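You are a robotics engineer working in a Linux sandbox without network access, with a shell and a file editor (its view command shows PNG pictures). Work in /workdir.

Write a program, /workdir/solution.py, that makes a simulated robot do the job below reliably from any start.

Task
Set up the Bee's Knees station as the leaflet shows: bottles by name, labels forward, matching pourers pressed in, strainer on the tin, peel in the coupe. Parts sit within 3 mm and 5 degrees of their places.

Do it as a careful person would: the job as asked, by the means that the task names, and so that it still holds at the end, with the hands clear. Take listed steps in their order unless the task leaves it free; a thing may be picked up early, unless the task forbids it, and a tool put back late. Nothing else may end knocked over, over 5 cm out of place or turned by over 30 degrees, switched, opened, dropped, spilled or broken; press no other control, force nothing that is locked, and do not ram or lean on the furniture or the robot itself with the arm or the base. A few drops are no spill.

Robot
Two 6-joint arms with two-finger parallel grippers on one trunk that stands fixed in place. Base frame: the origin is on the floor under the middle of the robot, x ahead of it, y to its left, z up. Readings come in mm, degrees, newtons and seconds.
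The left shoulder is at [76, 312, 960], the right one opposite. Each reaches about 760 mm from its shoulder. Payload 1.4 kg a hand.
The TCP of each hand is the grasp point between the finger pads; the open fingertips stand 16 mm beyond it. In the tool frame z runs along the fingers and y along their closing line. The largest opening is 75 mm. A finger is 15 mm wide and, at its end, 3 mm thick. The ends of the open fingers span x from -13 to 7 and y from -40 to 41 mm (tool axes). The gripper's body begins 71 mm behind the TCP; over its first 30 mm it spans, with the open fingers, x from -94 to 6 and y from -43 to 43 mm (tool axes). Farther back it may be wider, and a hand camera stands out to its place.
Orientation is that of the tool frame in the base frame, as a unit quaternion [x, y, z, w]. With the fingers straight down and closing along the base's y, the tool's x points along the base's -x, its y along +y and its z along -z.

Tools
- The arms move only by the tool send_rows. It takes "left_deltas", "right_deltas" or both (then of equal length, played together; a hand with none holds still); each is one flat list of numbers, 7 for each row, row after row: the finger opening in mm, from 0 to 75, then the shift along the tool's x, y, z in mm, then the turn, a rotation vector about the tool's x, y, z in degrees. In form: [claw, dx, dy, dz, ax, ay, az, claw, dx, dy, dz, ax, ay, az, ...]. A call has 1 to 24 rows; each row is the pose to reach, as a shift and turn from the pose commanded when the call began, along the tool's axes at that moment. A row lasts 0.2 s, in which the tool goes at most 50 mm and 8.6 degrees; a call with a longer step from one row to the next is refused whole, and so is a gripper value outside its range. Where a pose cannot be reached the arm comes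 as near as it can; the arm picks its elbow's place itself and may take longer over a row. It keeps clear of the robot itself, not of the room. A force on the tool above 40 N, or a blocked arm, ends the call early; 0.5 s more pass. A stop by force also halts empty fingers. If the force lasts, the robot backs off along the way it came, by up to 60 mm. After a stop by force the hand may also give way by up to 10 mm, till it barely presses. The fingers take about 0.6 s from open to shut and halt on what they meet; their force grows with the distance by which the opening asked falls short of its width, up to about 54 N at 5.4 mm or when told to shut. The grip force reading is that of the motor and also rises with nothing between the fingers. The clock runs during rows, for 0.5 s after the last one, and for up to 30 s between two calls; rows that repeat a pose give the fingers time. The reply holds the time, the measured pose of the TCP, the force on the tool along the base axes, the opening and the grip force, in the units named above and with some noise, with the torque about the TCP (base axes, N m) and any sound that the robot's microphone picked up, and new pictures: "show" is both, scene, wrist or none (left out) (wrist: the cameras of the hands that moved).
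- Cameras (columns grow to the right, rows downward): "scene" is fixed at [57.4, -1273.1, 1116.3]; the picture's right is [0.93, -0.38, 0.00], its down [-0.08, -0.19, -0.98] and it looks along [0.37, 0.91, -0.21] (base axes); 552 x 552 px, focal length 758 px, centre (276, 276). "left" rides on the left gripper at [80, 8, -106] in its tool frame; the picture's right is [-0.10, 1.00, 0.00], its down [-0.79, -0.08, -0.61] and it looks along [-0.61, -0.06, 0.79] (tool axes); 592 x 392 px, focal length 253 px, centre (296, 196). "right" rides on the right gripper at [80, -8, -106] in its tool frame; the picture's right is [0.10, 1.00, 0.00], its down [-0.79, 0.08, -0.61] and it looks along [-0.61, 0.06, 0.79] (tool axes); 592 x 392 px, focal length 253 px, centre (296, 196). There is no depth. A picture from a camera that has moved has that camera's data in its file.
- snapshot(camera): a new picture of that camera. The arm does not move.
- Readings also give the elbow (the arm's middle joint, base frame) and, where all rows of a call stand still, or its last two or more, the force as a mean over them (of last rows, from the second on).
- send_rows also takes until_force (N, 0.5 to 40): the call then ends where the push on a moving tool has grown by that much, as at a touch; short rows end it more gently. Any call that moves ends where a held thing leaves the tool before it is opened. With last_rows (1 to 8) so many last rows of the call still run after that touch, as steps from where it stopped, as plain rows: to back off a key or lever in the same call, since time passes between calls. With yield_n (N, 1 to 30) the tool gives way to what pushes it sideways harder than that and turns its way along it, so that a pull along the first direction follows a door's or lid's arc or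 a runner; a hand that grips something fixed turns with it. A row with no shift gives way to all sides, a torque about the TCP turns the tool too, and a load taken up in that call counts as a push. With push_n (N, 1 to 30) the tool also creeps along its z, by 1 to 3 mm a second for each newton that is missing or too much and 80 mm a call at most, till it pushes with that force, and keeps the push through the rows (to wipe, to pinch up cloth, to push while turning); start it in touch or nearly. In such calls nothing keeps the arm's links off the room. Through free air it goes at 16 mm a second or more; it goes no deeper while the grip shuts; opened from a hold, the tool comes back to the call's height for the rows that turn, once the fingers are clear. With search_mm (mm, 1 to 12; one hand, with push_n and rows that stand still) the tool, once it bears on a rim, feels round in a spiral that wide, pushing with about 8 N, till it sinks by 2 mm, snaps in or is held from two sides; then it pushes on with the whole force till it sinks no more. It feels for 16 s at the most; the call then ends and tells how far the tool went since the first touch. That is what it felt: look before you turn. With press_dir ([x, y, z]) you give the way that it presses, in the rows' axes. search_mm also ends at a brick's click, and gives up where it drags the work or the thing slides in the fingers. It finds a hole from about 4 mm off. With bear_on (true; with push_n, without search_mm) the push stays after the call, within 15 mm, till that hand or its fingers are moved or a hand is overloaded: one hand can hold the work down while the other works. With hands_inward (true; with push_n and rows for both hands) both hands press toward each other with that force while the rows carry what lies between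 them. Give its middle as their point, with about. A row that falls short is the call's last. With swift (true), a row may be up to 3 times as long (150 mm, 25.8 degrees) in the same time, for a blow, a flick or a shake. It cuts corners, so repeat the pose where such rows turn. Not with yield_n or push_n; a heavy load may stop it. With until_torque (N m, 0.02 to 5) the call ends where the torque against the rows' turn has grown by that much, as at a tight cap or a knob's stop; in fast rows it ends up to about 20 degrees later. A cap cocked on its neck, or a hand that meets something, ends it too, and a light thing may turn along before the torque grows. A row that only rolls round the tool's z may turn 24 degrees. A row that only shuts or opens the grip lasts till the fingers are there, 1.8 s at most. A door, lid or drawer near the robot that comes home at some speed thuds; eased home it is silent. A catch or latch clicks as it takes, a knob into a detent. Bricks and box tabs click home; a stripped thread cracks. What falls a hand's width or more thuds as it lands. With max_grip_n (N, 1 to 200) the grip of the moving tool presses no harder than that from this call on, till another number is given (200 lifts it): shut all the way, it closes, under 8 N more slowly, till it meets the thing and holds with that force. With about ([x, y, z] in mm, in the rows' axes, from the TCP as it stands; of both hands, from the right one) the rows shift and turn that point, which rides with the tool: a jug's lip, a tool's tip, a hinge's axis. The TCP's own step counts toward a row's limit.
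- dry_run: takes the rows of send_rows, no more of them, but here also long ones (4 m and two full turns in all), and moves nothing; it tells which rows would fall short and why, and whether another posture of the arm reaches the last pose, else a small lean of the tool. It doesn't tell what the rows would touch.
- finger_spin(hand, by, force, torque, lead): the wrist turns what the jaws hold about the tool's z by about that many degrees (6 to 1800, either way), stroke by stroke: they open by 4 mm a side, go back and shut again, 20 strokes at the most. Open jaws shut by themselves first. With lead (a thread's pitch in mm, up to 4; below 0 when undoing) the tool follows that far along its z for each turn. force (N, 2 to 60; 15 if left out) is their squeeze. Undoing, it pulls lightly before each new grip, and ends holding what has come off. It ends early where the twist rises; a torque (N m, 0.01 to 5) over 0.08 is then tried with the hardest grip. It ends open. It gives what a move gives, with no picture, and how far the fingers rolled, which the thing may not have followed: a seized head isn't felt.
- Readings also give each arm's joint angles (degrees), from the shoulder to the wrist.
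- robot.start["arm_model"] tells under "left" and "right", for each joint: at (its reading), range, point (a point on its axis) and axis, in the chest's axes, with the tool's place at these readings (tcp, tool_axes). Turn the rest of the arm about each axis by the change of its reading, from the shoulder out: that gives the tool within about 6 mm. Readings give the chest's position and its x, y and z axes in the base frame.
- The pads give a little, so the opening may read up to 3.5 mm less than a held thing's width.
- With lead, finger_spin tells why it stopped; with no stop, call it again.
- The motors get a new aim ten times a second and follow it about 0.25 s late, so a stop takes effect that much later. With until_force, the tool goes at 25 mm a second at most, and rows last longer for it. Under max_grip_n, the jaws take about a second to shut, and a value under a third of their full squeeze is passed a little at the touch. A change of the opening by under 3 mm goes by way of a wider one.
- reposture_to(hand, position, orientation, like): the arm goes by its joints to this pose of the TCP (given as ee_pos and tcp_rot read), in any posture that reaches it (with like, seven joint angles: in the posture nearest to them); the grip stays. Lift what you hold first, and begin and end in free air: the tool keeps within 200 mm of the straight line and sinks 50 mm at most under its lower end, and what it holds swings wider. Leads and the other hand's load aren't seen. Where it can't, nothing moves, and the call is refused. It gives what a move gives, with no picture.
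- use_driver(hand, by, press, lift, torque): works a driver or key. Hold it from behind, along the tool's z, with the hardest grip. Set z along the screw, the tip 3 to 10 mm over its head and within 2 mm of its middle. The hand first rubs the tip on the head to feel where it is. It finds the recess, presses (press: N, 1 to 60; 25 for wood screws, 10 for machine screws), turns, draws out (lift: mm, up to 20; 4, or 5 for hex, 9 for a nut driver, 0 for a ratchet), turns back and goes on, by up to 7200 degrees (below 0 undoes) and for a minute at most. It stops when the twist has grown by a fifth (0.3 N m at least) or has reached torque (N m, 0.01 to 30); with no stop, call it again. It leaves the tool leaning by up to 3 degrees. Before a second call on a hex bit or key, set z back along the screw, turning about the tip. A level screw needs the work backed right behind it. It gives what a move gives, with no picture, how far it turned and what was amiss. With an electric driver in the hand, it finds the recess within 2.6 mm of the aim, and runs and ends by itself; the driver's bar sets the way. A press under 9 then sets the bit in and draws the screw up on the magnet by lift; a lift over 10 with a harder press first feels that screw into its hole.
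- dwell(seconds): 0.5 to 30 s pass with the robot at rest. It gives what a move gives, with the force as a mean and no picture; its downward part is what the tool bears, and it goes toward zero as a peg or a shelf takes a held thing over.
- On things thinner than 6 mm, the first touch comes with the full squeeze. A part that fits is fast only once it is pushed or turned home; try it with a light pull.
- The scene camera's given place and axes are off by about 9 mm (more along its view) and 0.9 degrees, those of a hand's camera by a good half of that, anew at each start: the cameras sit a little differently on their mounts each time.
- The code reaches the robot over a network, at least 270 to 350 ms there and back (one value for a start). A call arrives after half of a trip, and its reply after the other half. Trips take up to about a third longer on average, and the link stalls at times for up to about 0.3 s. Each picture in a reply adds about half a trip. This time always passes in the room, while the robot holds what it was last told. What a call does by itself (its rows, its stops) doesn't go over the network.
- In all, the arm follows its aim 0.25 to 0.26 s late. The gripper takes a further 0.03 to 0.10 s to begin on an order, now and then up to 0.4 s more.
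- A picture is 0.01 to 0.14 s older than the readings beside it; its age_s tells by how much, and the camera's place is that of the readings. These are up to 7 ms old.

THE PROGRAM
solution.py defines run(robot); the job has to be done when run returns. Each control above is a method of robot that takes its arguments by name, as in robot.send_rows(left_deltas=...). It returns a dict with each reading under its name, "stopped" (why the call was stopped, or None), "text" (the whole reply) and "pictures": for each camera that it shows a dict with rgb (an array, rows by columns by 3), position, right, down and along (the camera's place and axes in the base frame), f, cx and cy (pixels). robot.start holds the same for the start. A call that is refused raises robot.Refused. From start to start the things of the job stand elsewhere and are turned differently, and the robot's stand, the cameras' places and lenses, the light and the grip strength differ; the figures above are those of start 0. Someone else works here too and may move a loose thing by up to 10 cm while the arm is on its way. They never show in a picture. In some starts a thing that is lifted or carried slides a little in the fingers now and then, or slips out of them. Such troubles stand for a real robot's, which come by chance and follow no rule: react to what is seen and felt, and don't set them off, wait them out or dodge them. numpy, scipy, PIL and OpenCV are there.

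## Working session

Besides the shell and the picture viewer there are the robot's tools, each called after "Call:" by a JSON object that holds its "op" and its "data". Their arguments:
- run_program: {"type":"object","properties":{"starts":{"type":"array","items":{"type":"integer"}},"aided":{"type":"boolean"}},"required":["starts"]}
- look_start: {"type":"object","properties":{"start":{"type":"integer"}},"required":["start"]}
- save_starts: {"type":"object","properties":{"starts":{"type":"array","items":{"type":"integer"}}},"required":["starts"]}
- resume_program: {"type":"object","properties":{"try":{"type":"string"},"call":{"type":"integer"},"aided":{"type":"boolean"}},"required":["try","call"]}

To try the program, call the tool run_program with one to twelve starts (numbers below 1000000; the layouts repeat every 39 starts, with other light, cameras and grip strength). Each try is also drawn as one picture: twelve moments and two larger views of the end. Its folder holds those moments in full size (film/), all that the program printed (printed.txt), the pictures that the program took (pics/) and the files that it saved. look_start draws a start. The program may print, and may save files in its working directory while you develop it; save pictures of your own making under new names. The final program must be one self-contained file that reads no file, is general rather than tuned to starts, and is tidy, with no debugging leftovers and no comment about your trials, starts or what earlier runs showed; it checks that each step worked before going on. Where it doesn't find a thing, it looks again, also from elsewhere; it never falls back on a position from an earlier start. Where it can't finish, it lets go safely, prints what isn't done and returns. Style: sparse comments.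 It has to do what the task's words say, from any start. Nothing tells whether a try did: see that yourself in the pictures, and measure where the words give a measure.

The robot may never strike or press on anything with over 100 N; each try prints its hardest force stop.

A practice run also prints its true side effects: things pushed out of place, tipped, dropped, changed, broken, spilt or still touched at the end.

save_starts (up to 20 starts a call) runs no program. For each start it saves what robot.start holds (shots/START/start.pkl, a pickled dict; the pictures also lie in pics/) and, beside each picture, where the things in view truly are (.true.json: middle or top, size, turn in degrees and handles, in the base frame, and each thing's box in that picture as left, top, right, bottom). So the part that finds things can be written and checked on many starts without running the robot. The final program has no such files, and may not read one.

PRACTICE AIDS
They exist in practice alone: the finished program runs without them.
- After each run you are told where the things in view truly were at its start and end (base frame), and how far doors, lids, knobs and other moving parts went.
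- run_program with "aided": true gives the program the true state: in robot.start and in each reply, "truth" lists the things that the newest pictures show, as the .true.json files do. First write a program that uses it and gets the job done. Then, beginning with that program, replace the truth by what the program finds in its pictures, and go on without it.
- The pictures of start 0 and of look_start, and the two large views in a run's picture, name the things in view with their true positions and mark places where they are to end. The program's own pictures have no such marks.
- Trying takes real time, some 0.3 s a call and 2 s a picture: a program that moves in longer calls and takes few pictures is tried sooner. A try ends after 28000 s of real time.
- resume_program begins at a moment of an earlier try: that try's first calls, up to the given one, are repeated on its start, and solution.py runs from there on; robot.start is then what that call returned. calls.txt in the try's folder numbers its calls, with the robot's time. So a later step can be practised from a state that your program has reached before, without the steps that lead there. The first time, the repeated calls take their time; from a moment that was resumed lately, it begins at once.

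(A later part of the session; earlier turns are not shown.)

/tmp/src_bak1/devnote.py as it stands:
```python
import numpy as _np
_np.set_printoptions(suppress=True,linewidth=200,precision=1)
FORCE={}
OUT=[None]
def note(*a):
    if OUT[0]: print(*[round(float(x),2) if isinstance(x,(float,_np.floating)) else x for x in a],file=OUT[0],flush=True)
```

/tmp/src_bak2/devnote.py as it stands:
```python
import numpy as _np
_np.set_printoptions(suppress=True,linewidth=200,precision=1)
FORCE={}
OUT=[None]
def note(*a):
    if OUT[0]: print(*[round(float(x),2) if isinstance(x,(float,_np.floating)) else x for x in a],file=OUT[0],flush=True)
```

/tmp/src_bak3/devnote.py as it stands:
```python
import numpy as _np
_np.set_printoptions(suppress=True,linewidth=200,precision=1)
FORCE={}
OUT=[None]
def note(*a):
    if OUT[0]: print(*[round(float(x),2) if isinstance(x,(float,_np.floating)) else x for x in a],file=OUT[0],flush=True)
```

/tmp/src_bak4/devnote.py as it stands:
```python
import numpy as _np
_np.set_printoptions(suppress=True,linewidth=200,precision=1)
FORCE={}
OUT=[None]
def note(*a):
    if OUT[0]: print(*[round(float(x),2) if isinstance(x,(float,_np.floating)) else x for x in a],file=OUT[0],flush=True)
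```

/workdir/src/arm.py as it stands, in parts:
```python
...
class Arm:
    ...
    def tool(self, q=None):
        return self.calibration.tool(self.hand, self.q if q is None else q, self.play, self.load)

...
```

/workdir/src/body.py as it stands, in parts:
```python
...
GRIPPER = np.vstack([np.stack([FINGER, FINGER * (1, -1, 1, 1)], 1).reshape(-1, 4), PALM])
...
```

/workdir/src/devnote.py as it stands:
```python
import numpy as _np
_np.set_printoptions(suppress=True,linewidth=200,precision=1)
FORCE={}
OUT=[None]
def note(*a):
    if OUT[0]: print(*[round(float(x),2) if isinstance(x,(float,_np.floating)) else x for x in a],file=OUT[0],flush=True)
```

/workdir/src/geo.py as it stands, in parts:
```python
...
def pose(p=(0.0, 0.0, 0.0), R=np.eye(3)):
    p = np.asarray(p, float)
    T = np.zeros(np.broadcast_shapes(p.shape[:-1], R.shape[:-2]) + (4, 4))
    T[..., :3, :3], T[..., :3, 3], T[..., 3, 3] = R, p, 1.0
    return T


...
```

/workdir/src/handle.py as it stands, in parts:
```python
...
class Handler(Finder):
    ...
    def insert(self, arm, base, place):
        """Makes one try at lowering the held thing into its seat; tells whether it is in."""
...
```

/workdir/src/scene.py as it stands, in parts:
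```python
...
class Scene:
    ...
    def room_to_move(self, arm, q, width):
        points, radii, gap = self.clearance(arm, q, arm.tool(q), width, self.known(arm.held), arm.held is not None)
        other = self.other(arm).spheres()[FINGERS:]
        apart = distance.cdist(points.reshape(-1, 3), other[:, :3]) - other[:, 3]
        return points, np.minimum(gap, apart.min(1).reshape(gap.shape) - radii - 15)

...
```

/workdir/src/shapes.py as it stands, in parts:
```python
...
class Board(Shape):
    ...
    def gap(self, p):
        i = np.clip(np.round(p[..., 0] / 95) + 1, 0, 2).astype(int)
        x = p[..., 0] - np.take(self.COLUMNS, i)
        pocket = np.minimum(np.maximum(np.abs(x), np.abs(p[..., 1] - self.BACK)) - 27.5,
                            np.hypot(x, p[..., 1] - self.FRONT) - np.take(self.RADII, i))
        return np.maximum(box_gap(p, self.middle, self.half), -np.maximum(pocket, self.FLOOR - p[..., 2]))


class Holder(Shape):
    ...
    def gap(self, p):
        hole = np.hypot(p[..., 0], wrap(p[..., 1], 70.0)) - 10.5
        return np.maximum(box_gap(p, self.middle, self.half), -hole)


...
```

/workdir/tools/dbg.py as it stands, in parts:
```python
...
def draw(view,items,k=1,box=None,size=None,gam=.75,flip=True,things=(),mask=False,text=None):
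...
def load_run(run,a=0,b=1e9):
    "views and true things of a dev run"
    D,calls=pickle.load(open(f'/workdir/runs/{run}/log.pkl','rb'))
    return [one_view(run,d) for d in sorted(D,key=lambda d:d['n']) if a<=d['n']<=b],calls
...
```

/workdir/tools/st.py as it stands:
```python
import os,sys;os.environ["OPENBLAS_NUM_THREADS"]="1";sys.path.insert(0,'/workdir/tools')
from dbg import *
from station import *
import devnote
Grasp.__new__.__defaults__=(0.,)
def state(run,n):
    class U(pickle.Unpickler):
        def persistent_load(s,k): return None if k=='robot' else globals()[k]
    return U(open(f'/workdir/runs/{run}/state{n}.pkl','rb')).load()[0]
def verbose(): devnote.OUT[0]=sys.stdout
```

```bash
cd /workdir; cat > /tmp/rt.py <<'EOF'
import sys;sys.path.insert(0,'/workdir/tools')
from st import *
st=state('035_start16',1270)
R=st.arms[1];print(R.q,R.tool()[:3,3],st.hazards,st.floor);p,gap=st.room_to_move(R,R.q[None],0.);print(gap.min(),gap.argmin(),len(GRIPPER),p[0,gap.argmin()]);print(st.things['tin'].pose[:3,3])
EOF
python /tmp/rt.py; python - <<'EOF'
import sys;sys.path.insert(0,'/workdir/tools')
from st import *
V,_=load_run('035_start16',767,830);print([v.n for v in V])
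W,_=load_run('035_start19',1294,1350);print([v.n for v in W])
ims=[draw(v,[],.66,text=str(v.n)) for v in V[3:9]+W[3:9]]
cv2.imwrite('/workdir/v/a.png',np.vstack([np.hstack(ims[i:i+3]) for i in range(0,12,3)]))
EOF
```

```text
[-7.76 52.88 49.02 18.03 31.94 87.05] [ 742.96 -339.99  995.46] {<vision.Thing object at 0x7f29ab637490>: (array([ 631.83, -337.47]), np.float64(138.0), np.float64(866.0))} 740.0
-22.5 45 68 [ 657.97 -356.67 1019.41]
[ 634.06 -337.39  962.38]
[773, 778, 782, 785, 791, 794, 797, 800, 803, 807, 810, 814, 817, 820, 824, 828]
[1300, 1304, 1308, 1311, 1314, 1317, 1322, 1325, 1328, 1331, 1336, 1340, 1344, 1347, 1350]
```

View /workdir/v/a.png

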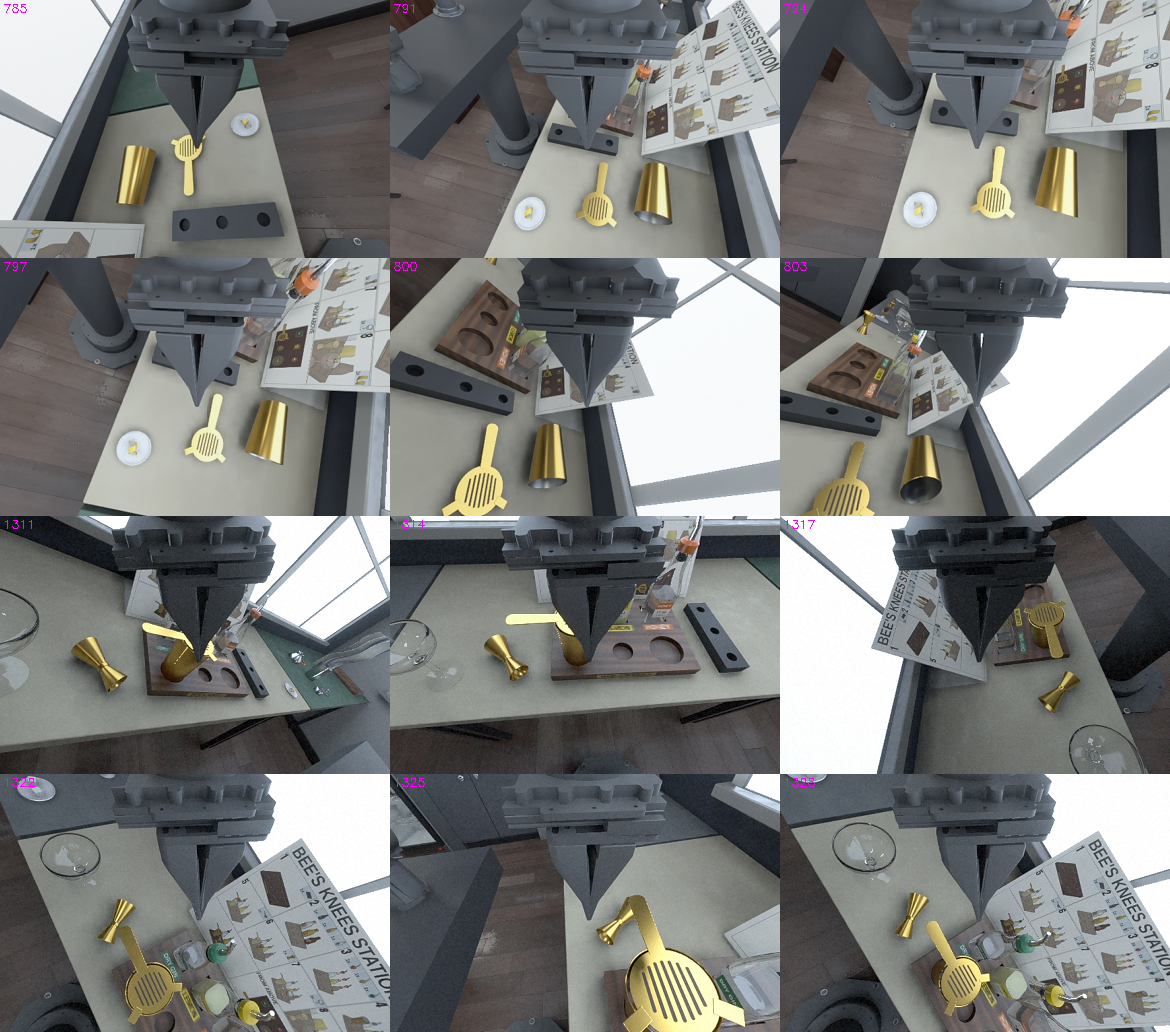

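```bash
cd /workdir; sed -n 1,75p src/shapes.py; cat > /tmp/ch.py <<'EOF'
import sys;sys.path.insert(0,'/workdir/tools')
from st import *
import glob
R={}
for run in sorted(r for p in ('034','035') for r in glob.glob(f'/workdir/runs/{p}*')):
    D,calls=pickle.load(open(run+'/log.pkl','rb'));m={}
    for n,k,kw,r in calls:
        for t in r.get('truth') or []: m.setdefault(t['name'],[]).append(t['centre'][2])
    for k,v in m.items():
        if max(v)-min(v)>20: R.setdefault(k,[]).append(int(max(v)-min(v)))
for k,v in R.items(): print(k,np.percentile(v,[10,50,90]))
EOF
python /tmp/ch.py
```

```text
from geo import *
# ---------------------------------------------------------------- shapes

Grasp = namedtuple("Grasp", "pose opening width cost")
ANY, LIGHTER = np.zeros(3), np.ones(3) / 3
AROUND = np.arange(0.0, 360, 10)


def edge_rows(points, normals, contrast=ANY, weight=1.0):
    """Edge points: place, normal of the sight plane, colour change along it (zero for any), weight."""
    n = len(points)
    return np.c_[points, unit(normals), np.broadcast_to(contrast, (n, 3)), np.broadcast_to(weight, n)]


def crease(curve, eye, contrast=ANY, weight=1.0, facing=(-2, 2), radius=0.0):
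    """Edges of a curve where it faces the eye that much; with a radius, one side of a tube around it."""
    P, along, out = curve
    ray = unit(eye - P)
    m = unit(np.cross(along, ray))
    m *= np.where((m * out).sum(1) < 0, -1.0, 1.0)[:, None]
    face = (ray * out).sum(1)
    return edge_rows(P + np.reshape(radius, (-1, 1)) * m, m, contrast, weight)[(face > facing[0]) & (face < facing[1])]


def tube(curve, eye, radius, weight=1.0):
    return np.vstack([crease(curve, eye, ANY, weight, radius=s * radius) for s in (1, -1)])


def squircle(angle, p):
    """Support distance and point, at a normal's angle, of a unit section that is round for p = 2, square for 1."""
    u = np.stack([np.cos(angle), np.sin(angle)], -1)
    p = np.broadcast_to(p, np.shape(angle))[..., None]
    s = (np.abs(u) ** p).sum(-1, keepdims=True) ** (1 / p)
    return s[..., 0], np.sign(u) * (np.abs(u) / s) ** (p - 1)


def ring(r, z, n=32, centre=(0, 0), p=2.0, inward=False):
    a = (np.arange(n) + 0.5) * 2 * np.pi / n
    u = np.c_[np.cos(a), np.sin(a), np.zeros(n)]
    out = unit(np.sign(u) * np.abs(u) ** (1 / (p - 1)))
    P = np.c_[r * squircle(bearing(out) * RAD, p)[1] + centre, np.full(n, z)]
    return P, np.cross(UP, out), -out if inward else out


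def strokes(corners, normal=UP, step=8.0, closed=True):
    """Points along a polygon that runs counterclockwise about the normal."""
    corners, parts = np.array(corners, float), []
    for a, b in zip(corners, np.roll(corners, -1, 0) if closed else corners[1:]):
        n = max(2, round(norm(b - a) / step))
        parts.append(np.c_[a + np.outer((np.arange(n) + 0.7) / (n + 0.4), b - a), np.tile(unit(b - a), (n, 1))])
    parts = np.vstack(parts)
    return parts[:, :3], parts[:, 3:], np.cross(parts[:, 3:], normal)


def oblong(x, y, a, b, z, step=8.0, inward=False):
    return strokes([(x - a, y - b, z), (x + a, y - b, z), (x + a, y + b, z), (x - a, y + b, z)],
                   -UP if inward else UP, step)


def contour(profile, heights, eye, contrast=ANY, weight=1.0):
    """Silhouette of a turned profile of rows (r, z) or (r, z, p)."""
    profile, z = np.array(profile, float), np.tile(heights, 2).astype(float)
    side = np.repeat([1.0, -1.0], len(heights))

    def section(angle, at):
        r = np.interp(at, profile[:, 1], profile[:, 0])
        s, xy = squircle(angle, np.interp(at, profile[:, 1], profile[:, 2]) if profile.shape[1] > 2 else 2.0)
        return r * s, r[:, None] * xy

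    toward = bearing(eye) * RAD
    angle = toward + side * np.pi / 2
    for _ in range(3 if profile.shape[1] > 2 else 1):
        high, low = section(angle, z + 1)[0], section(angle, z - 1)[0]
        slope = (high - low) / 2
        cos = ((high + low) / 2 + slope * (eye[2] - z)) / max(norm(eye[:2]), 1e-3)
gin service bottle [125.  175.  244.4]
lemon service bottle [172.  222.  267.9]
honey service bottle [162.4 199.5 244. ]
gold shaking tin [134.6 188.5 281.1]
gold strainer [226.6 254.  280.2]
gold jigger [122.4 208.  241.6]
service coupe [174.5 230.5 260.9]
lemon peel curl [185.8 205.  226. ]
green pourer [189.8 227.5 260.2]
yellow pourer [200.5 243.  286.3]
orange pourer [193.8 218.5 290.4]
```

```bash
cd /workdir; wc -l src/*.py; cat src/shapes.py
```

```text
   160 src/arm.py
    96 src/body.py
    81 src/dev.py
     6 src/devnote.py
    43 src/explore1.py
    50 src/explore2.py
    72 src/explore3.py
    26 src/explore4.py
   232 src/find.py
   170 src/geo.py
   221 src/handle.py
    70 src/kin.py
   239 src/scene.py
   463 src/shapes.py
   193 src/station.py
   213 src/vision.py
   181 src/watch.py
     6 src/x_scan.py
     6 src/x_survey.py
    21 src/x_trunk.py
  2549 total
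from geo import *
# ---------------------------------------------------------------- shapes

Grasp = namedtuple("Grasp", "pose opening width cost")
ANY, LIGHTER = np.zeros(3), np.ones(3) / 3
AROUND = np.arange(0.0, 360, 10)


def edge_rows(points, normals, contrast=ANY, weight=1.0):
    """Edge points: place, normal of the sight plane, colour change along it (zero for any), weight."""
    n = len(points)
    return np.c_[points, unit(normals), np.broadcast_to(contrast, (n, 3)), np.broadcast_to(weight, n)]


def crease(curve, eye, contrast=ANY, weight=1.0, facing=(-2, 2), radius=0.0):
    """Edges of a curve where it faces the eye that much; with a radius, one side of a tube around it."""
    P, along, out = curve
    ray = unit(eye - P)
    m = unit(np.cross(along, ray))
    m *= np.where((m * out).sum(1) < 0, -1.0, 1.0)[:, None]
    face = (ray * out).sum(1)
    return edge_rows(P + np.reshape(radius, (-1, 1)) * m, m, contrast, weight)[(face > facing[0]) & (face < facing[1])]


def tube(curve, eye, radius, weight=1.0):
    return np.vstack([crease(curve, eye, ANY, weight, radius=s * radius) for s in (1, -1)])


def squircle(angle, p):
    """Support distance and point, at a normal's angle, of a unit section that is round for p = 2, square for 1."""
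    u = np.stack([np.cos(angle), np.sin(angle)], -1)
    p = np.broadcast_to(p, np.shape(angle))[..., None]
    s = (np.abs(u) ** p).sum(-1, keepdims=True) ** (1 / p)
    return s[..., 0], np.sign(u) * (np.abs(u) / s) ** (p - 1)


def ring(r, z, n=32, centre=(0, 0), p=2.0, inward=False):
    a = (np.arange(n) + 0.5) * 2 * np.pi / n
    u = np.c_[np.cos(a), np.sin(a), np.zeros(n)]
    out = unit(np.sign(u) * np.abs(u) ** (1 / (p - 1)))
    P = np.c_[r * squircle(bearing(out) * RAD, p)[1] + centre, np.full(n, z)]
    return P, np.cross(UP, out), -out if inward else out


def strokes(corners, normal=UP, step=8.0, closed=True):
    """Points along a polygon that runs counterclockwise about the normal."""
    corners, parts = np.array(corners, float), []
    for a, b in zip(corners, np.roll(corners, -1, 0) if closed else corners[1:]):
        n = max(2, round(norm(b - a) / step))
        parts.append(np.c_[a + np.outer((np.arange(n) + 0.7) / (n + 0.4), b - a), np.tile(unit(b - a), (n, 1))])
    parts = np.vstack(parts)
    return parts[:, :3], parts[:, 3:], np.cross(parts[:, 3:], normal)


def oblong(x, y, a, b, z, step=8.0, inward=False):
    return strokes([(x - a, y - b, z), (x + a, y - b, z), (x + a, y + b, z), (x - a, y + b, z)],
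                   -UP if inward else UP, step)


def contour(profile, heights, eye, contrast=ANY, weight=1.0):
    """Silhouette of a turned profile of rows (r, z) or (r, z, p)."""
    profile, z = np.array(profile, float), np.tile(heights, 2).astype(float)
    side = np.repeat([1.0, -1.0], len(heights))

    def section(angle, at):
        r = np.interp(at, profile[:, 1], profile[:, 0])
        s, xy = squircle(angle, np.interp(at, profile[:, 1], profile[:, 2]) if profile.shape[1] > 2 else 2.0)
        return r * s, r[:, None] * xy

    toward = bearing(eye) * RAD
    angle = toward + side * np.pi / 2
    for _ in range(3 if profile.shape[1] > 2 else 1):
        high, low = section(angle, z + 1)[0], section(angle, z - 1)[0]
        slope = (high - low) / 2
        cos = ((high + low) / 2 + slope * (eye[2] - z)) / max(norm(eye[:2]), 1e-3)
        angle = toward + side * np.arccos(np.clip(cos, -1, 1))
    rows = edge_rows(np.c_[section(angle, z)[1], z], np.c_[np.cos(angle), np.sin(angle), -slope], contrast, weight)
    return rows[np.abs(cos) < 0.9]


def past_disc(rows, eye, r, z):
    """The edge points that a level disc does not hide."""
    share = (z - rows[:, 2]) / (eye[2] - rows[:, 2] + 1e-9)
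    return rows[(share < 1e-3) | (share > 1) | (norm(rows[:, :2] + share[:, None] * (eye[:2] - rows[:, :2])) > r)]


def box_gap(p, centre, half):
    d = np.abs(p - centre) - half
    return norm(np.maximum(d, 0)) + np.minimum(np.maximum(np.maximum(d[..., 0], d[..., 1]), d[..., -1]), 0)


class Turned:
    """Signed distance to an outline of rows (r, z) that is turned about z."""

    def __init__(self, outline):
        inside = np.zeros((800, 300), np.uint8)
        cv2.fillPoly(inside, [np.int32(np.round((np.array(outline)[:, :2] + (0, 100)) * 2))], 1)
        self.table = (cv2.distanceTransform(1 - inside, cv2.DIST_L2, 0)
                      - cv2.distanceTransform(inside, cv2.DIST_L2, 0)) / 2

    def __call__(self, p):
        r, z = np.hypot(p[..., 0], p[..., 1]) * 2 + 0.5, p[..., 2] * 2 + 200.5
        return self.table[np.clip(z, 0, 799).astype(int), np.minimum(r, 299).astype(int)]


def hollow(profile, wall, floor):
    return [(0, 0)] + profile + [(r - wall, z) for r, z in profile[::-1] if z > floor] + [(0, floor)]


def pinches(heading, tilt, lowest, x=0.0, aside=0.0, bank=0.0, pad=(0, 0, 9)):
    """Tool poses with the pads over (x, 0), or aside of it along the closing line, and the fingertips that low."""
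    R = aim(heading, tilt, bank)
    T = pose(np.c_[x - aside * np.sin(heading * RAD), aside * np.cos(heading * RAD), 0 * heading], R) @ inv(pose(pad))
    T[:, 2, 3] += lowest - apply(T, [(8.5, 0, 16.5), (-6.5, 0, 16.5)])[..., 2].min(1)
    return T


def grasp_table(*families):
    """One Grasp of arrays, from families of (tool poses, opening, width held, costs)."""
    rows = [(poses, *(np.full(len(poses), value, float) for value in rest)) for poses, *rest in families]
    return Grasp(*map(np.concatenate, zip(*rows)))


def select(grasps, index):
    return Grasp(*(column[index] for column in grasps))


class Shape:
    """A rigid part whose origin is the middle of its foot. It gives edges(eye), gap(points) and grasps()."""
    bounds = ((0, 0, 0), (0, 0, 0))
    round, period = False, 360
    outline, size_error = None, 0.006
    mass, squeeze, push = 0.0, 25, 3.0
    approach, lift, hover, depth = 60.0, 32.0, 22.0, 14.0
    steep, fronts, slack, wobble = 0.5, [], 6.0, np.ones(2)

    def __init__(self):
        low, high = np.array(self.bounds, float)
        self.middle, self.half = (low + high) / 2, (high - low) / 2
        self.skin_points = None

    def skin(self):
        """Points all over the surface."""
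        if self.skin_points is None:
            p = np.stack(grid(*[np.arange(a, b + 0.1, 1.5) for a, b in zip(*self.bounds)]), 1)
            p = p[np.abs(self.gap(p)) < 1.0]
            p = p[np.argsort(-norm(p - self.middle))]
            self.skin_points = p[np.unique(np.floor(p / 13), axis=0, return_index=True)[1]]
        return self.skin_points

    def turn(self, T, R):
        """Turns a pose about the shape's middle."""
        return T @ pose(self.middle, R) @ pose(-self.middle)

    def settle(self, T):
        """A nearly upright pose is taken to be upright."""
        return T if lean_of(T) > 4 else self.turn(T, T[:3, :3].T @ rot("z", yaw_of(T)))


class ShutFingers(Shape):
    size_error = 0.0
    OUTLINE = np.array([(8.9, 1.05, 15), (8.9, 3.7, 0), (8.9, 6.2, -14), (8.9, 11.05, -26), (8.9, 16.25, -38)])

    def edges(self, eye):
        return np.vstack([crease(strokes(self.OUTLINE * (1, s, 1), (-s, 0, 0), 4, False), eye, weight=0.3) for s in (1, -1)])


class Board(Shape):
    bounds = ((-150, -100, 0), (150, 100, 24))
    TOP, FLOOR, BACK, FRONT, PLATES = 24.0, 10.0, 56.0, -50.0, 12.0
    COLUMNS, RADII = (-95.0, 0.0, 95.0), (30.1, 21.3, 35.3)
    INKS = ((0.6, -0.6, 0.0), (-0.3, -0.4, 0.5), (-0.6, 0.0, 0.4))
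    outline, size_error = oblong(0, 0, 150, 100, TOP, 12), 0.0

    def __init__(self):
        super().__init__()
        self.curves = [(self.outline, LIGHTER, 1.0, (-2, 0)), (self.outline, -LIGHTER, 1.0, (0.15, 2)),
                       (oblong(0, 0, 150, 100, 0, 12), LIGHTER, 0.7, (0.15, 2))]
        for z, contrast, weight in ((self.TOP, -LIGHTER, 1.0), (self.FLOOR, LIGHTER, 0.4)):
            walls = [oblong(x, self.BACK, 27.5, 27.5, z, 9, True) for x in self.COLUMNS]
            walls += [ring(r, z, 24, (x, self.FRONT), inward=True) for x, r in zip(self.COLUMNS, self.RADII)]
            self.curves.append(([np.vstack(w) for w in zip(*walls)], contrast, weight, (0.3, 2)))
        self.curves += [(oblong(x, self.PLATES, 34.2, 8.9, self.TOP, 10), ink, 0.6, (-2, 2))
                        for x, ink in zip(self.COLUMNS, self.INKS)]

    def edges(self, eye):
        return np.vstack([crease(curve, eye, *rest) for curve, *rest in self.curves])

    def gap(self, p):
        i = np.clip(np.round(p[..., 0] / 95) + 1, 0, 2).astype(int)
        x = p[..., 0] - np.take(self.COLUMNS, i)
        pocket = np.minimum(np.maximum(np.abs(x), np.abs(p[..., 1] - self.BACK)) - 27.5,
                            np.hypot(x, p[..., 1] - self.FRONT) - np.take(self.RADII, i))
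        return np.maximum(box_gap(p, self.middle, self.half), -np.maximum(pocket, self.FLOOR - p[..., 2]))


class Holder(Shape):
    bounds = ((-25, -95, 0), (25, 95, 24))
    HOLES, SEAT = (-70.0, 0.0, 70.0), 6.0
    outline, period = oblong(0, 0, 25, 95, 24), 180

    def edges(self, eye):
        return np.vstack([crease(self.outline, eye, LIGHTER, facing=(-2, 0)),
                          crease(oblong(0, 0, 25, 95, 0), eye, LIGHTER, facing=(0, 2))])

    def gap(self, p):
        hole = np.hypot(p[..., 0], wrap(p[..., 1], 70.0)) - 10.5
        return np.maximum(box_gap(p, self.middle, self.half), -hole)


class Leaflet(Shape):
    bounds = ((-210, -97, 0), (210, 97, 266))
    FACE = pose([0, -96, 3], rot("x", 62))

    def edges(self, eye):
        def on_face(corners, **how):
            return strokes(apply(self.FACE, corners), self.FACE[:3, 2], 14, **how)
        sides = [on_face(c, closed=False) for c in ([(210, 0, 0), (210, 297, 0), (-210, 297, 0), (-210, 0, 0)],
                                                    [(-210, 0, 0), (210, 0, 0)])]
        return np.vstack([crease(sides[0], eye), crease(sides[1], eye, -LIGHTER)])

    def gap(self, p):
        face = apply(inv(self.FACE), p)[..., 2]
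        back = (p[..., 1] - 97 + 0.19 * p[..., 2]) * 0.98
        return np.maximum(box_gap(p, self.middle, self.half), np.maximum(face, back))


class Bottle(Shape):
    bounds = ((-27, -27, 0), (27, 27, 170))
    mass, squeeze = 0.4, 200
    HEIGHT, FACE = 170.0, 26.5
    LABEL = (17.1, 29.8, 55.3, 73.2)
    PROFILE = [(25.9, 0, 1.26), (25.9, 85, 1.26), (24.2, 97, 1.32), (20.9, 112, 1.57), (17.5, 125, 1.85),
               (15.3, 136, 2.0), (14.5, 146, 2.0), (14.5, 165, 2.0), (15.1, 167, 2.0), (15.1, 170, 2.0)]
    LIQUID = (23.9, 79.5)
    LIP = (13.4, 169.3, 1.4)
    outline, period, fronts = ring(*LIP[:2]), 90, [(0, -1, 0)]
    turned = Turned([(0, 0, 0)] + PROFILE + [(0, 170, 0)])

    def __init__(self, ink, liquid):
        """Takes the tints of the label's band and of the liquid. Faces holds the odds of each to bear the label."""
        super().__init__()
        self.ink, self.liquid, self.faces = np.array(ink), np.array(liquid), np.zeros(4)

    def edges(self, eye):
        rows = [contour(self.PROFILE, np.arange(8, 84, 5), eye),
                contour(self.PROFILE, np.arange(90, 162, 6), eye, weight=0.6),
                tube(ring(*self.LIP[:2], 20), eye, self.LIP[2], 0.8),
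                crease(ring(*self.LIQUID, 32, p=1.25), eye, weight=0.4),
                crease(ring(25.0, 0.7, 32, p=1.25), eye, weight=0.4, facing=(0.1, 2))]
        if self.faces[0] > 0.5 and unit(eye - (0, -self.FACE, 52))[1] < -0.25:
            a, low, mid, high = self.LABEL
            y, out = -self.FACE, (0, -1, 0)
            frame = strokes([(-a, y, low), (a, y, low), (a, y, high), (-a, y, high)], out, 4)
            band = strokes([(-a, y, mid), (a, y, mid)], out, 4, False)
            rows += [crease(frame, eye, weight=2.0), crease(band, eye, LIGHTER, 2.0)]
        return np.vstack(rows)

    def gap(self, p):
        x, y = np.abs(p[..., 0]) + 1e-6, np.abs(p[..., 1])
        n = np.interp(p[..., 2], (85, 130), (5, 2))
        return self.turned(np.stack([(x ** n + y ** n) ** (1 / n), 0 * x, p[..., 2]], -1))

    def grasps(self):
        heading, tilt = grid(AROUND, (0, 15, 30, 45, 55, 65, 75, 85))
        return grasp_table((pinches(heading, tilt, 147, pad=(-2, 0, 7)), 60, 30, np.abs(tilt - 45) / 90 + (tilt - 60).clip(0) / 12))


class Pourer(Shape):
    bounds = ((-18, -15, 0), (15, 15, 83))
    approach, lift, hover, depth = 80.0, 34.0, 26.0, 18.0
    size_error, fronts = 0.012, [(1, 0, 0), (-1, 0, 0)]
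    PLUG = 18.0
    PROFILE = [(8.0, 0), (8.8, 17.9), (15.0, 18), (15.0, 30.7), (12.5, 34.1)]
    SPOUT = np.array([(0, 34, 5.1), (0, 55, 4.2), (-4.2, 67, 3.45), (-13.9, 81.3, 2.6)])
    turned = Turned([(0, 0)] + PROFILE + [(0, 34)])

    def __init__(self, hue, saturation):
        super().__init__()
        self.colour, self.spot = (hue, saturation, 4.5), (0, 0, 26)

    def spout(self, z):
        x, height, r = self.SPOUT.T
        return np.stack([np.interp(z, height, x), 0 * z, z], -1), np.interp(z, height, r)

    def edges(self, eye):
        z = np.arange(38, 81, 2.5)
        P, r = self.spout(z)
        along = unit(self.spout(z + 1)[0] - self.spout(z - 1)[0])
        across = np.tile(norm(np.cross(along, unit(eye - P))) > 0.3, 2)
        low, high, top = self.PROFILE[2:]
        x, height, radius = self.SPOUT[-1]
        mouth = [part @ rot("y", np.arcsin(along[-1, 0]) / RAD).T for part in ring(radius, 0, 12)]
        mouth[0] += (x, 0, height)
        rows = np.vstack([tube((P, along, np.cross(along, eye - P)), eye, r)[across],
                          crease(mouth, eye, facing=(-2 if along[-1] @ unit(eye - P[-1]) > 0.3 else 0, 2)),
                          contour(self.PROFILE, [3, 6, 9, 12, 15], eye, LIGHTER, 0.6),
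                          contour(self.PROFILE, np.arange(20, 29, 2), eye, weight=1.5),
                          crease(ring(*low, 28), eye, facing=(-2 if eye[2] < 10 else 0.05, 2)),
                          crease(ring(*high, 28), eye, facing=(-0.75, 0)),
                          crease(ring(*high, 28), eye, weight=0.4, facing=(0, 2)),
                          crease(ring(*top, 20), eye, weight=0.6, facing=(-2, -0.75)),
                          crease(ring(*self.PROFILE[0], 12), eye, weight=0.6, facing=(0.2, 2) if eye[2] > 0 else (-2, 0))])
        return past_disc(past_disc(rows, eye, low[0] - 0.3, low[1] + 0.5), eye, high[0] - 0.3, high[1] - 0.5)

    def gap(self, p):
        centre, r = self.spout(np.clip(p[..., 2], 34, 81))
        return np.minimum(self.turned(p), norm(p - centre) - r)

    def grasps(self):
        heading, tilt = grid(AROUND, np.r_[-140:-49:10, -20, 0, 15, 30:141:10])
        on_spout = (np.abs(np.sin(heading * RAD)) > 0.8) & (np.abs(tilt - 15) < 50)
        lowest = self.PLUG + np.interp(np.abs(tilt), (50, 90), (4, 1.5))
        collar, cost, tip = pinches(heading, tilt, lowest, pad=(1, 0, 9)), np.abs(tilt - 35) / 90, (1, 0, 12)
        return grasp_table((collar, 50, 29, cost + on_spout), (collar, 38, 29, cost + 2 * on_spout + 1),
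                           (pinches(heading, tilt, lowest, pad=tip), 38, 29, cost + 2 * on_spout + 5),
                           (pinches(*grid(AROUND, np.r_[-140:-89:10, 130, 140]), 0.5, pad=tip), 38, 17, 9),
                           (pinches(*grid(AROUND, (-60, -50, -40, 80, 90, 100)), 40, pad=tip), 22, 9, 12))


class Tin(Shape):
    bounds = ((-38, -38, 0), (38, 38, 120))
    round = True
    mass = 0.12
    PROFILE = [(27.6, 0), (37.7, 120)]
    RIM = (37.4, 119.7, 0.7)
    outline = ring(*RIM[:2])
    gap = Turned([(0, 0)] + PROFILE + [(36, 120), (27, 2), (0, 2)])

    def edges(self, eye):
        return np.vstack([contour(self.PROFILE, np.arange(5, 116, 6), eye), tube(self.outline, eye, self.RIM[2], 0.7),
                          crease(ring(*self.PROFILE[0]), eye, facing=(0.15, 2))])

    def grasps(self):
        heading, tilt, side = grid(AROUND, (0, 15, 30, 45, 55), (1, -1))
        rim = pinches(heading, tilt, 105, 0, 36 * side, -4.3 * side, (-5, 0, 3)), 26, 4, np.abs(tilt - 15) / 60
        return grasp_table(rim, (pinches(*grid(AROUND, (58, 65, 72)), 58), 75, 69, 1.5))


class Jigger(Shape):
    bounds = ((-24, -24, 0), (24, 24, 93))
    round = True
    mass, squeeze = 0.06, 12
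    PROFILE = [(20.0, 0), (9.5, 35), (8.3, 42), (23.3, 92)]
    RIM = (23.1, 92.3, 0.45)
    outline = ring(*RIM[:2], 24)
    gap = Turned([(0, 0)] + PROFILE + [(22, 92), (8, 44), (0, 44)])

    def edges(self, eye):
        body = np.vstack([contour(self.PROFILE, np.r_[3:33:4, 46:90:4], eye), crease(ring(*self.PROFILE[0], 24), eye, facing=(-0.1, 2))])
        return np.vstack([past_disc(body, eye, *self.RIM[:2]), tube(self.outline, eye, self.RIM[2], 0.7)])

    def grasps(self):
        heading, tilt = grid(AROUND, (0, 15, 30, 45, 55, 65))
        return grasp_table((pinches(heading, tilt, 80, pad=(-2, 0, 6)), 70, 46, np.abs(tilt - 25) / 90))


class Coupe(Shape):
    bounds = ((-45, -45, 0), (45, 45, 118))
    round = True
    mass = 0.12
    PROFILE = [(34.1, 0), (34.1, 2), (10.0, 7), (4.8, 15), (4.8, 56), (7.0, 65), (17.5, 71), (32.5, 81),
               (41.0, 93), (44.7, 106), (44.5, 118)]
    RIM = (43.3, 116.4, 1.4)
    outline = ring(*RIM[:2], 40)
    FLOOR = 68.0
    gap = Turned(hollow(PROFILE, 3, FLOOR))

    def edges(self, eye):
        return np.vstack([tube(self.outline, eye, self.RIM[2]),
                          contour(self.PROFILE, np.r_[18:56:5, 72:114:4], eye, weight=0.5),
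                          crease(ring(*self.PROFILE[1]), eye, weight=0.5)])

    def grasps(self):
        heading, tilt, side = grid(AROUND, (0, 15, 30, 45, 55), (1, -1))
        return grasp_table((pinches(heading, tilt, 105, aside=42.5 * side, pad=(-5, 0, 3)), 24, 4, np.abs(tilt - 15) / 60))


class Strainer(Shape):
    bounds = ((-36, -47, 0), (110, 47, 12))
    mass, squeeze, push = 0.04, 200, 1.5
    hover, depth, slack = 18.0, 10.0, 3.2
    DISC, TOP = 34.0, 11.2
    HANDLE = [(38, -8.2), (101, -10.5), (108.5, -4.5), (108.5, 4.5), (101, 10.5), (38, 8.2)]
    EAR = (120.0, 36.0, 50.0, 6.0)

    def __init__(self):
        super().__init__()
        disc = ring(self.DISC, self.TOP, 48)
        turn, near, far, half = self.EAR
        a = np.abs(bearing(disc[0]))
        ear = np.array([(near, -half, self.TOP), (far, -half, self.TOP), (far, half, self.TOP), (near, half, self.TOP)])
        curves = [[c[(a > 18) & (np.abs(a - turn) > 14)] for c in disc],
                  strokes([(x, y, self.TOP) for x, y in self.HANDLE], step=5, closed=False)]
        curves += [strokes(ear @ rot("z", s * turn).T, step=4, closed=False) for s in (1, -1)]
        self.outline = [np.vstack(part) for part in zip(*curves)]

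    def edges(self, eye):
        return crease(self.outline, eye)

    def gap(self, p):
        ear = np.stack([p[..., 0], np.abs(p[..., 1]), p[..., 2]], -1) @ rot("z", self.EAR[0])
        disc = box_gap(np.stack([np.hypot(p[..., 0], p[..., 1]), p[..., 2]], -1), (0, 5.7), (self.DISC, 5.7))
        return np.minimum(disc, np.minimum(box_gap(p, (70, 0, 10.6), (40, 9, 1)), box_gap(ear, (40, 0, 10.6), (10, 6, 1))))

    def grasps(self):
        heading, tilt, x = grid((0.0, 180.0), (-30, -15, 0, 10, 20, 30, 45), (54, 62, 70))
        return grasp_table((pinches(heading, tilt, 2.0, x), 38, 17, (tilt / 19) ** 2 + (x - 54) / 20))


class Dish(Shape):
    bounds = ((-32, -32, 0), (32, 32, 8))
    round = True
    FLOOR = 3.5
    outline = ring(32.1, 7.6, 40)
    gap = Turned([(0, 0), (24, 0), (32, 6), (32, 8), (22, FLOOR), (0, FLOOR)])

    def edges(self, eye):
        return crease(self.outline, eye, (0, -0.3, -0.7))


class Peel(Shape):
    """A strip wound about x. Its roll about that axis is kept as the winding's phase."""
    bounds = ((-16, -8, 0), (16, 8, 16))
    period, colour, spot = 180, (49, 0.6, 1.4), (0, 0, 13)
    squeeze, push = 4, 1.0
    approach, lift, hover, depth = 80.0, 70.0, 58.0, 0.0
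    steep, slack, wobble, size_error = 0.9, 3.2, np.array([8, 2]), 0.04
    WIND, phase = (7.35, 12.8, 4.8, 1.7, -272.0), 3.0
    ZEST = np.array([-0.35, -0.25, 0.6])

    def settle(self, T):
        roll = np.arctan2(T[2, 1], T[2, 2]) / RAD
        self.phase -= roll
        return self.turn(T, rot("x", -roll))

    def edges(self, eye):
        (r, reach, widest, taper, sweep), phase = self.WIND, self.phase
        u = np.linspace(-0.97, 0.97, 44)
        a, half = (sweep * u + phase) * RAD, widest - taper * u[:, None] ** 2
        radial, x = np.c_[0 * a, np.sin(a), np.cos(a)], np.tile((1.0, 0, 0), (len(u), 1))
        P, along = reach * u[:, None] * x + r * radial + 8 * UP, unit(reach / (sweep * RAD) * x + r * np.cross(radial, x))
        ray = unit(eye - P)
        face = (radial * ray).sum(1)
        rows = []
        for side in (x, -x):
            through = P + half * side - (2 * r * face / (1.001 - ray[:, 0] ** 2))[:, None] * ray
            turn = np.arctan2(through[:, 1], through[:, 2] - 8) / RAD - phase - sweep * through[:, 0] / reach
            hidden = (face < 0) & (np.abs(wrap(turn) * reach / sweep) < widest) & (np.abs(through[:, 0]) < self.half[0])
            rows.append(crease((P + half * side, along, side), eye, np.outer(face > 0, self.ZEST))[~hidden])
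        for i in np.flatnonzero(face[1:] * face[:-1] < 0):
            share = face[i] / (face[i] - face[i + 1])
            at, out = (v[i] + share * (v[i + 1] - v[i]) for v in (P, radial))
            rows.append(edge_rows(at + 0.5 * out + np.outer((-2.5, 0, 2.5), x[0]), np.tile(out, (3, 1)), self.ZEST, 1.5))
        return np.vstack(rows)

    def gap(self, p):
        return box_gap(np.stack([p[..., 0], np.hypot(p[..., 1], p[..., 2] - 8)], -1), (0, 7.7), (15.5, 0.3))

    def grasps(self):
        heading, tilt = grid((0.0, 180.0), (-15, 0, 10, 20, 30, 40))
        return grasp_table((pinches(heading, tilt, 2.5), 24, 15, np.abs(tilt - 5) / 60),
                           (pinches(heading + 90, tilt, 3.0), 40, 30, 1.5 + np.abs(tilt - 5) / 60))
```

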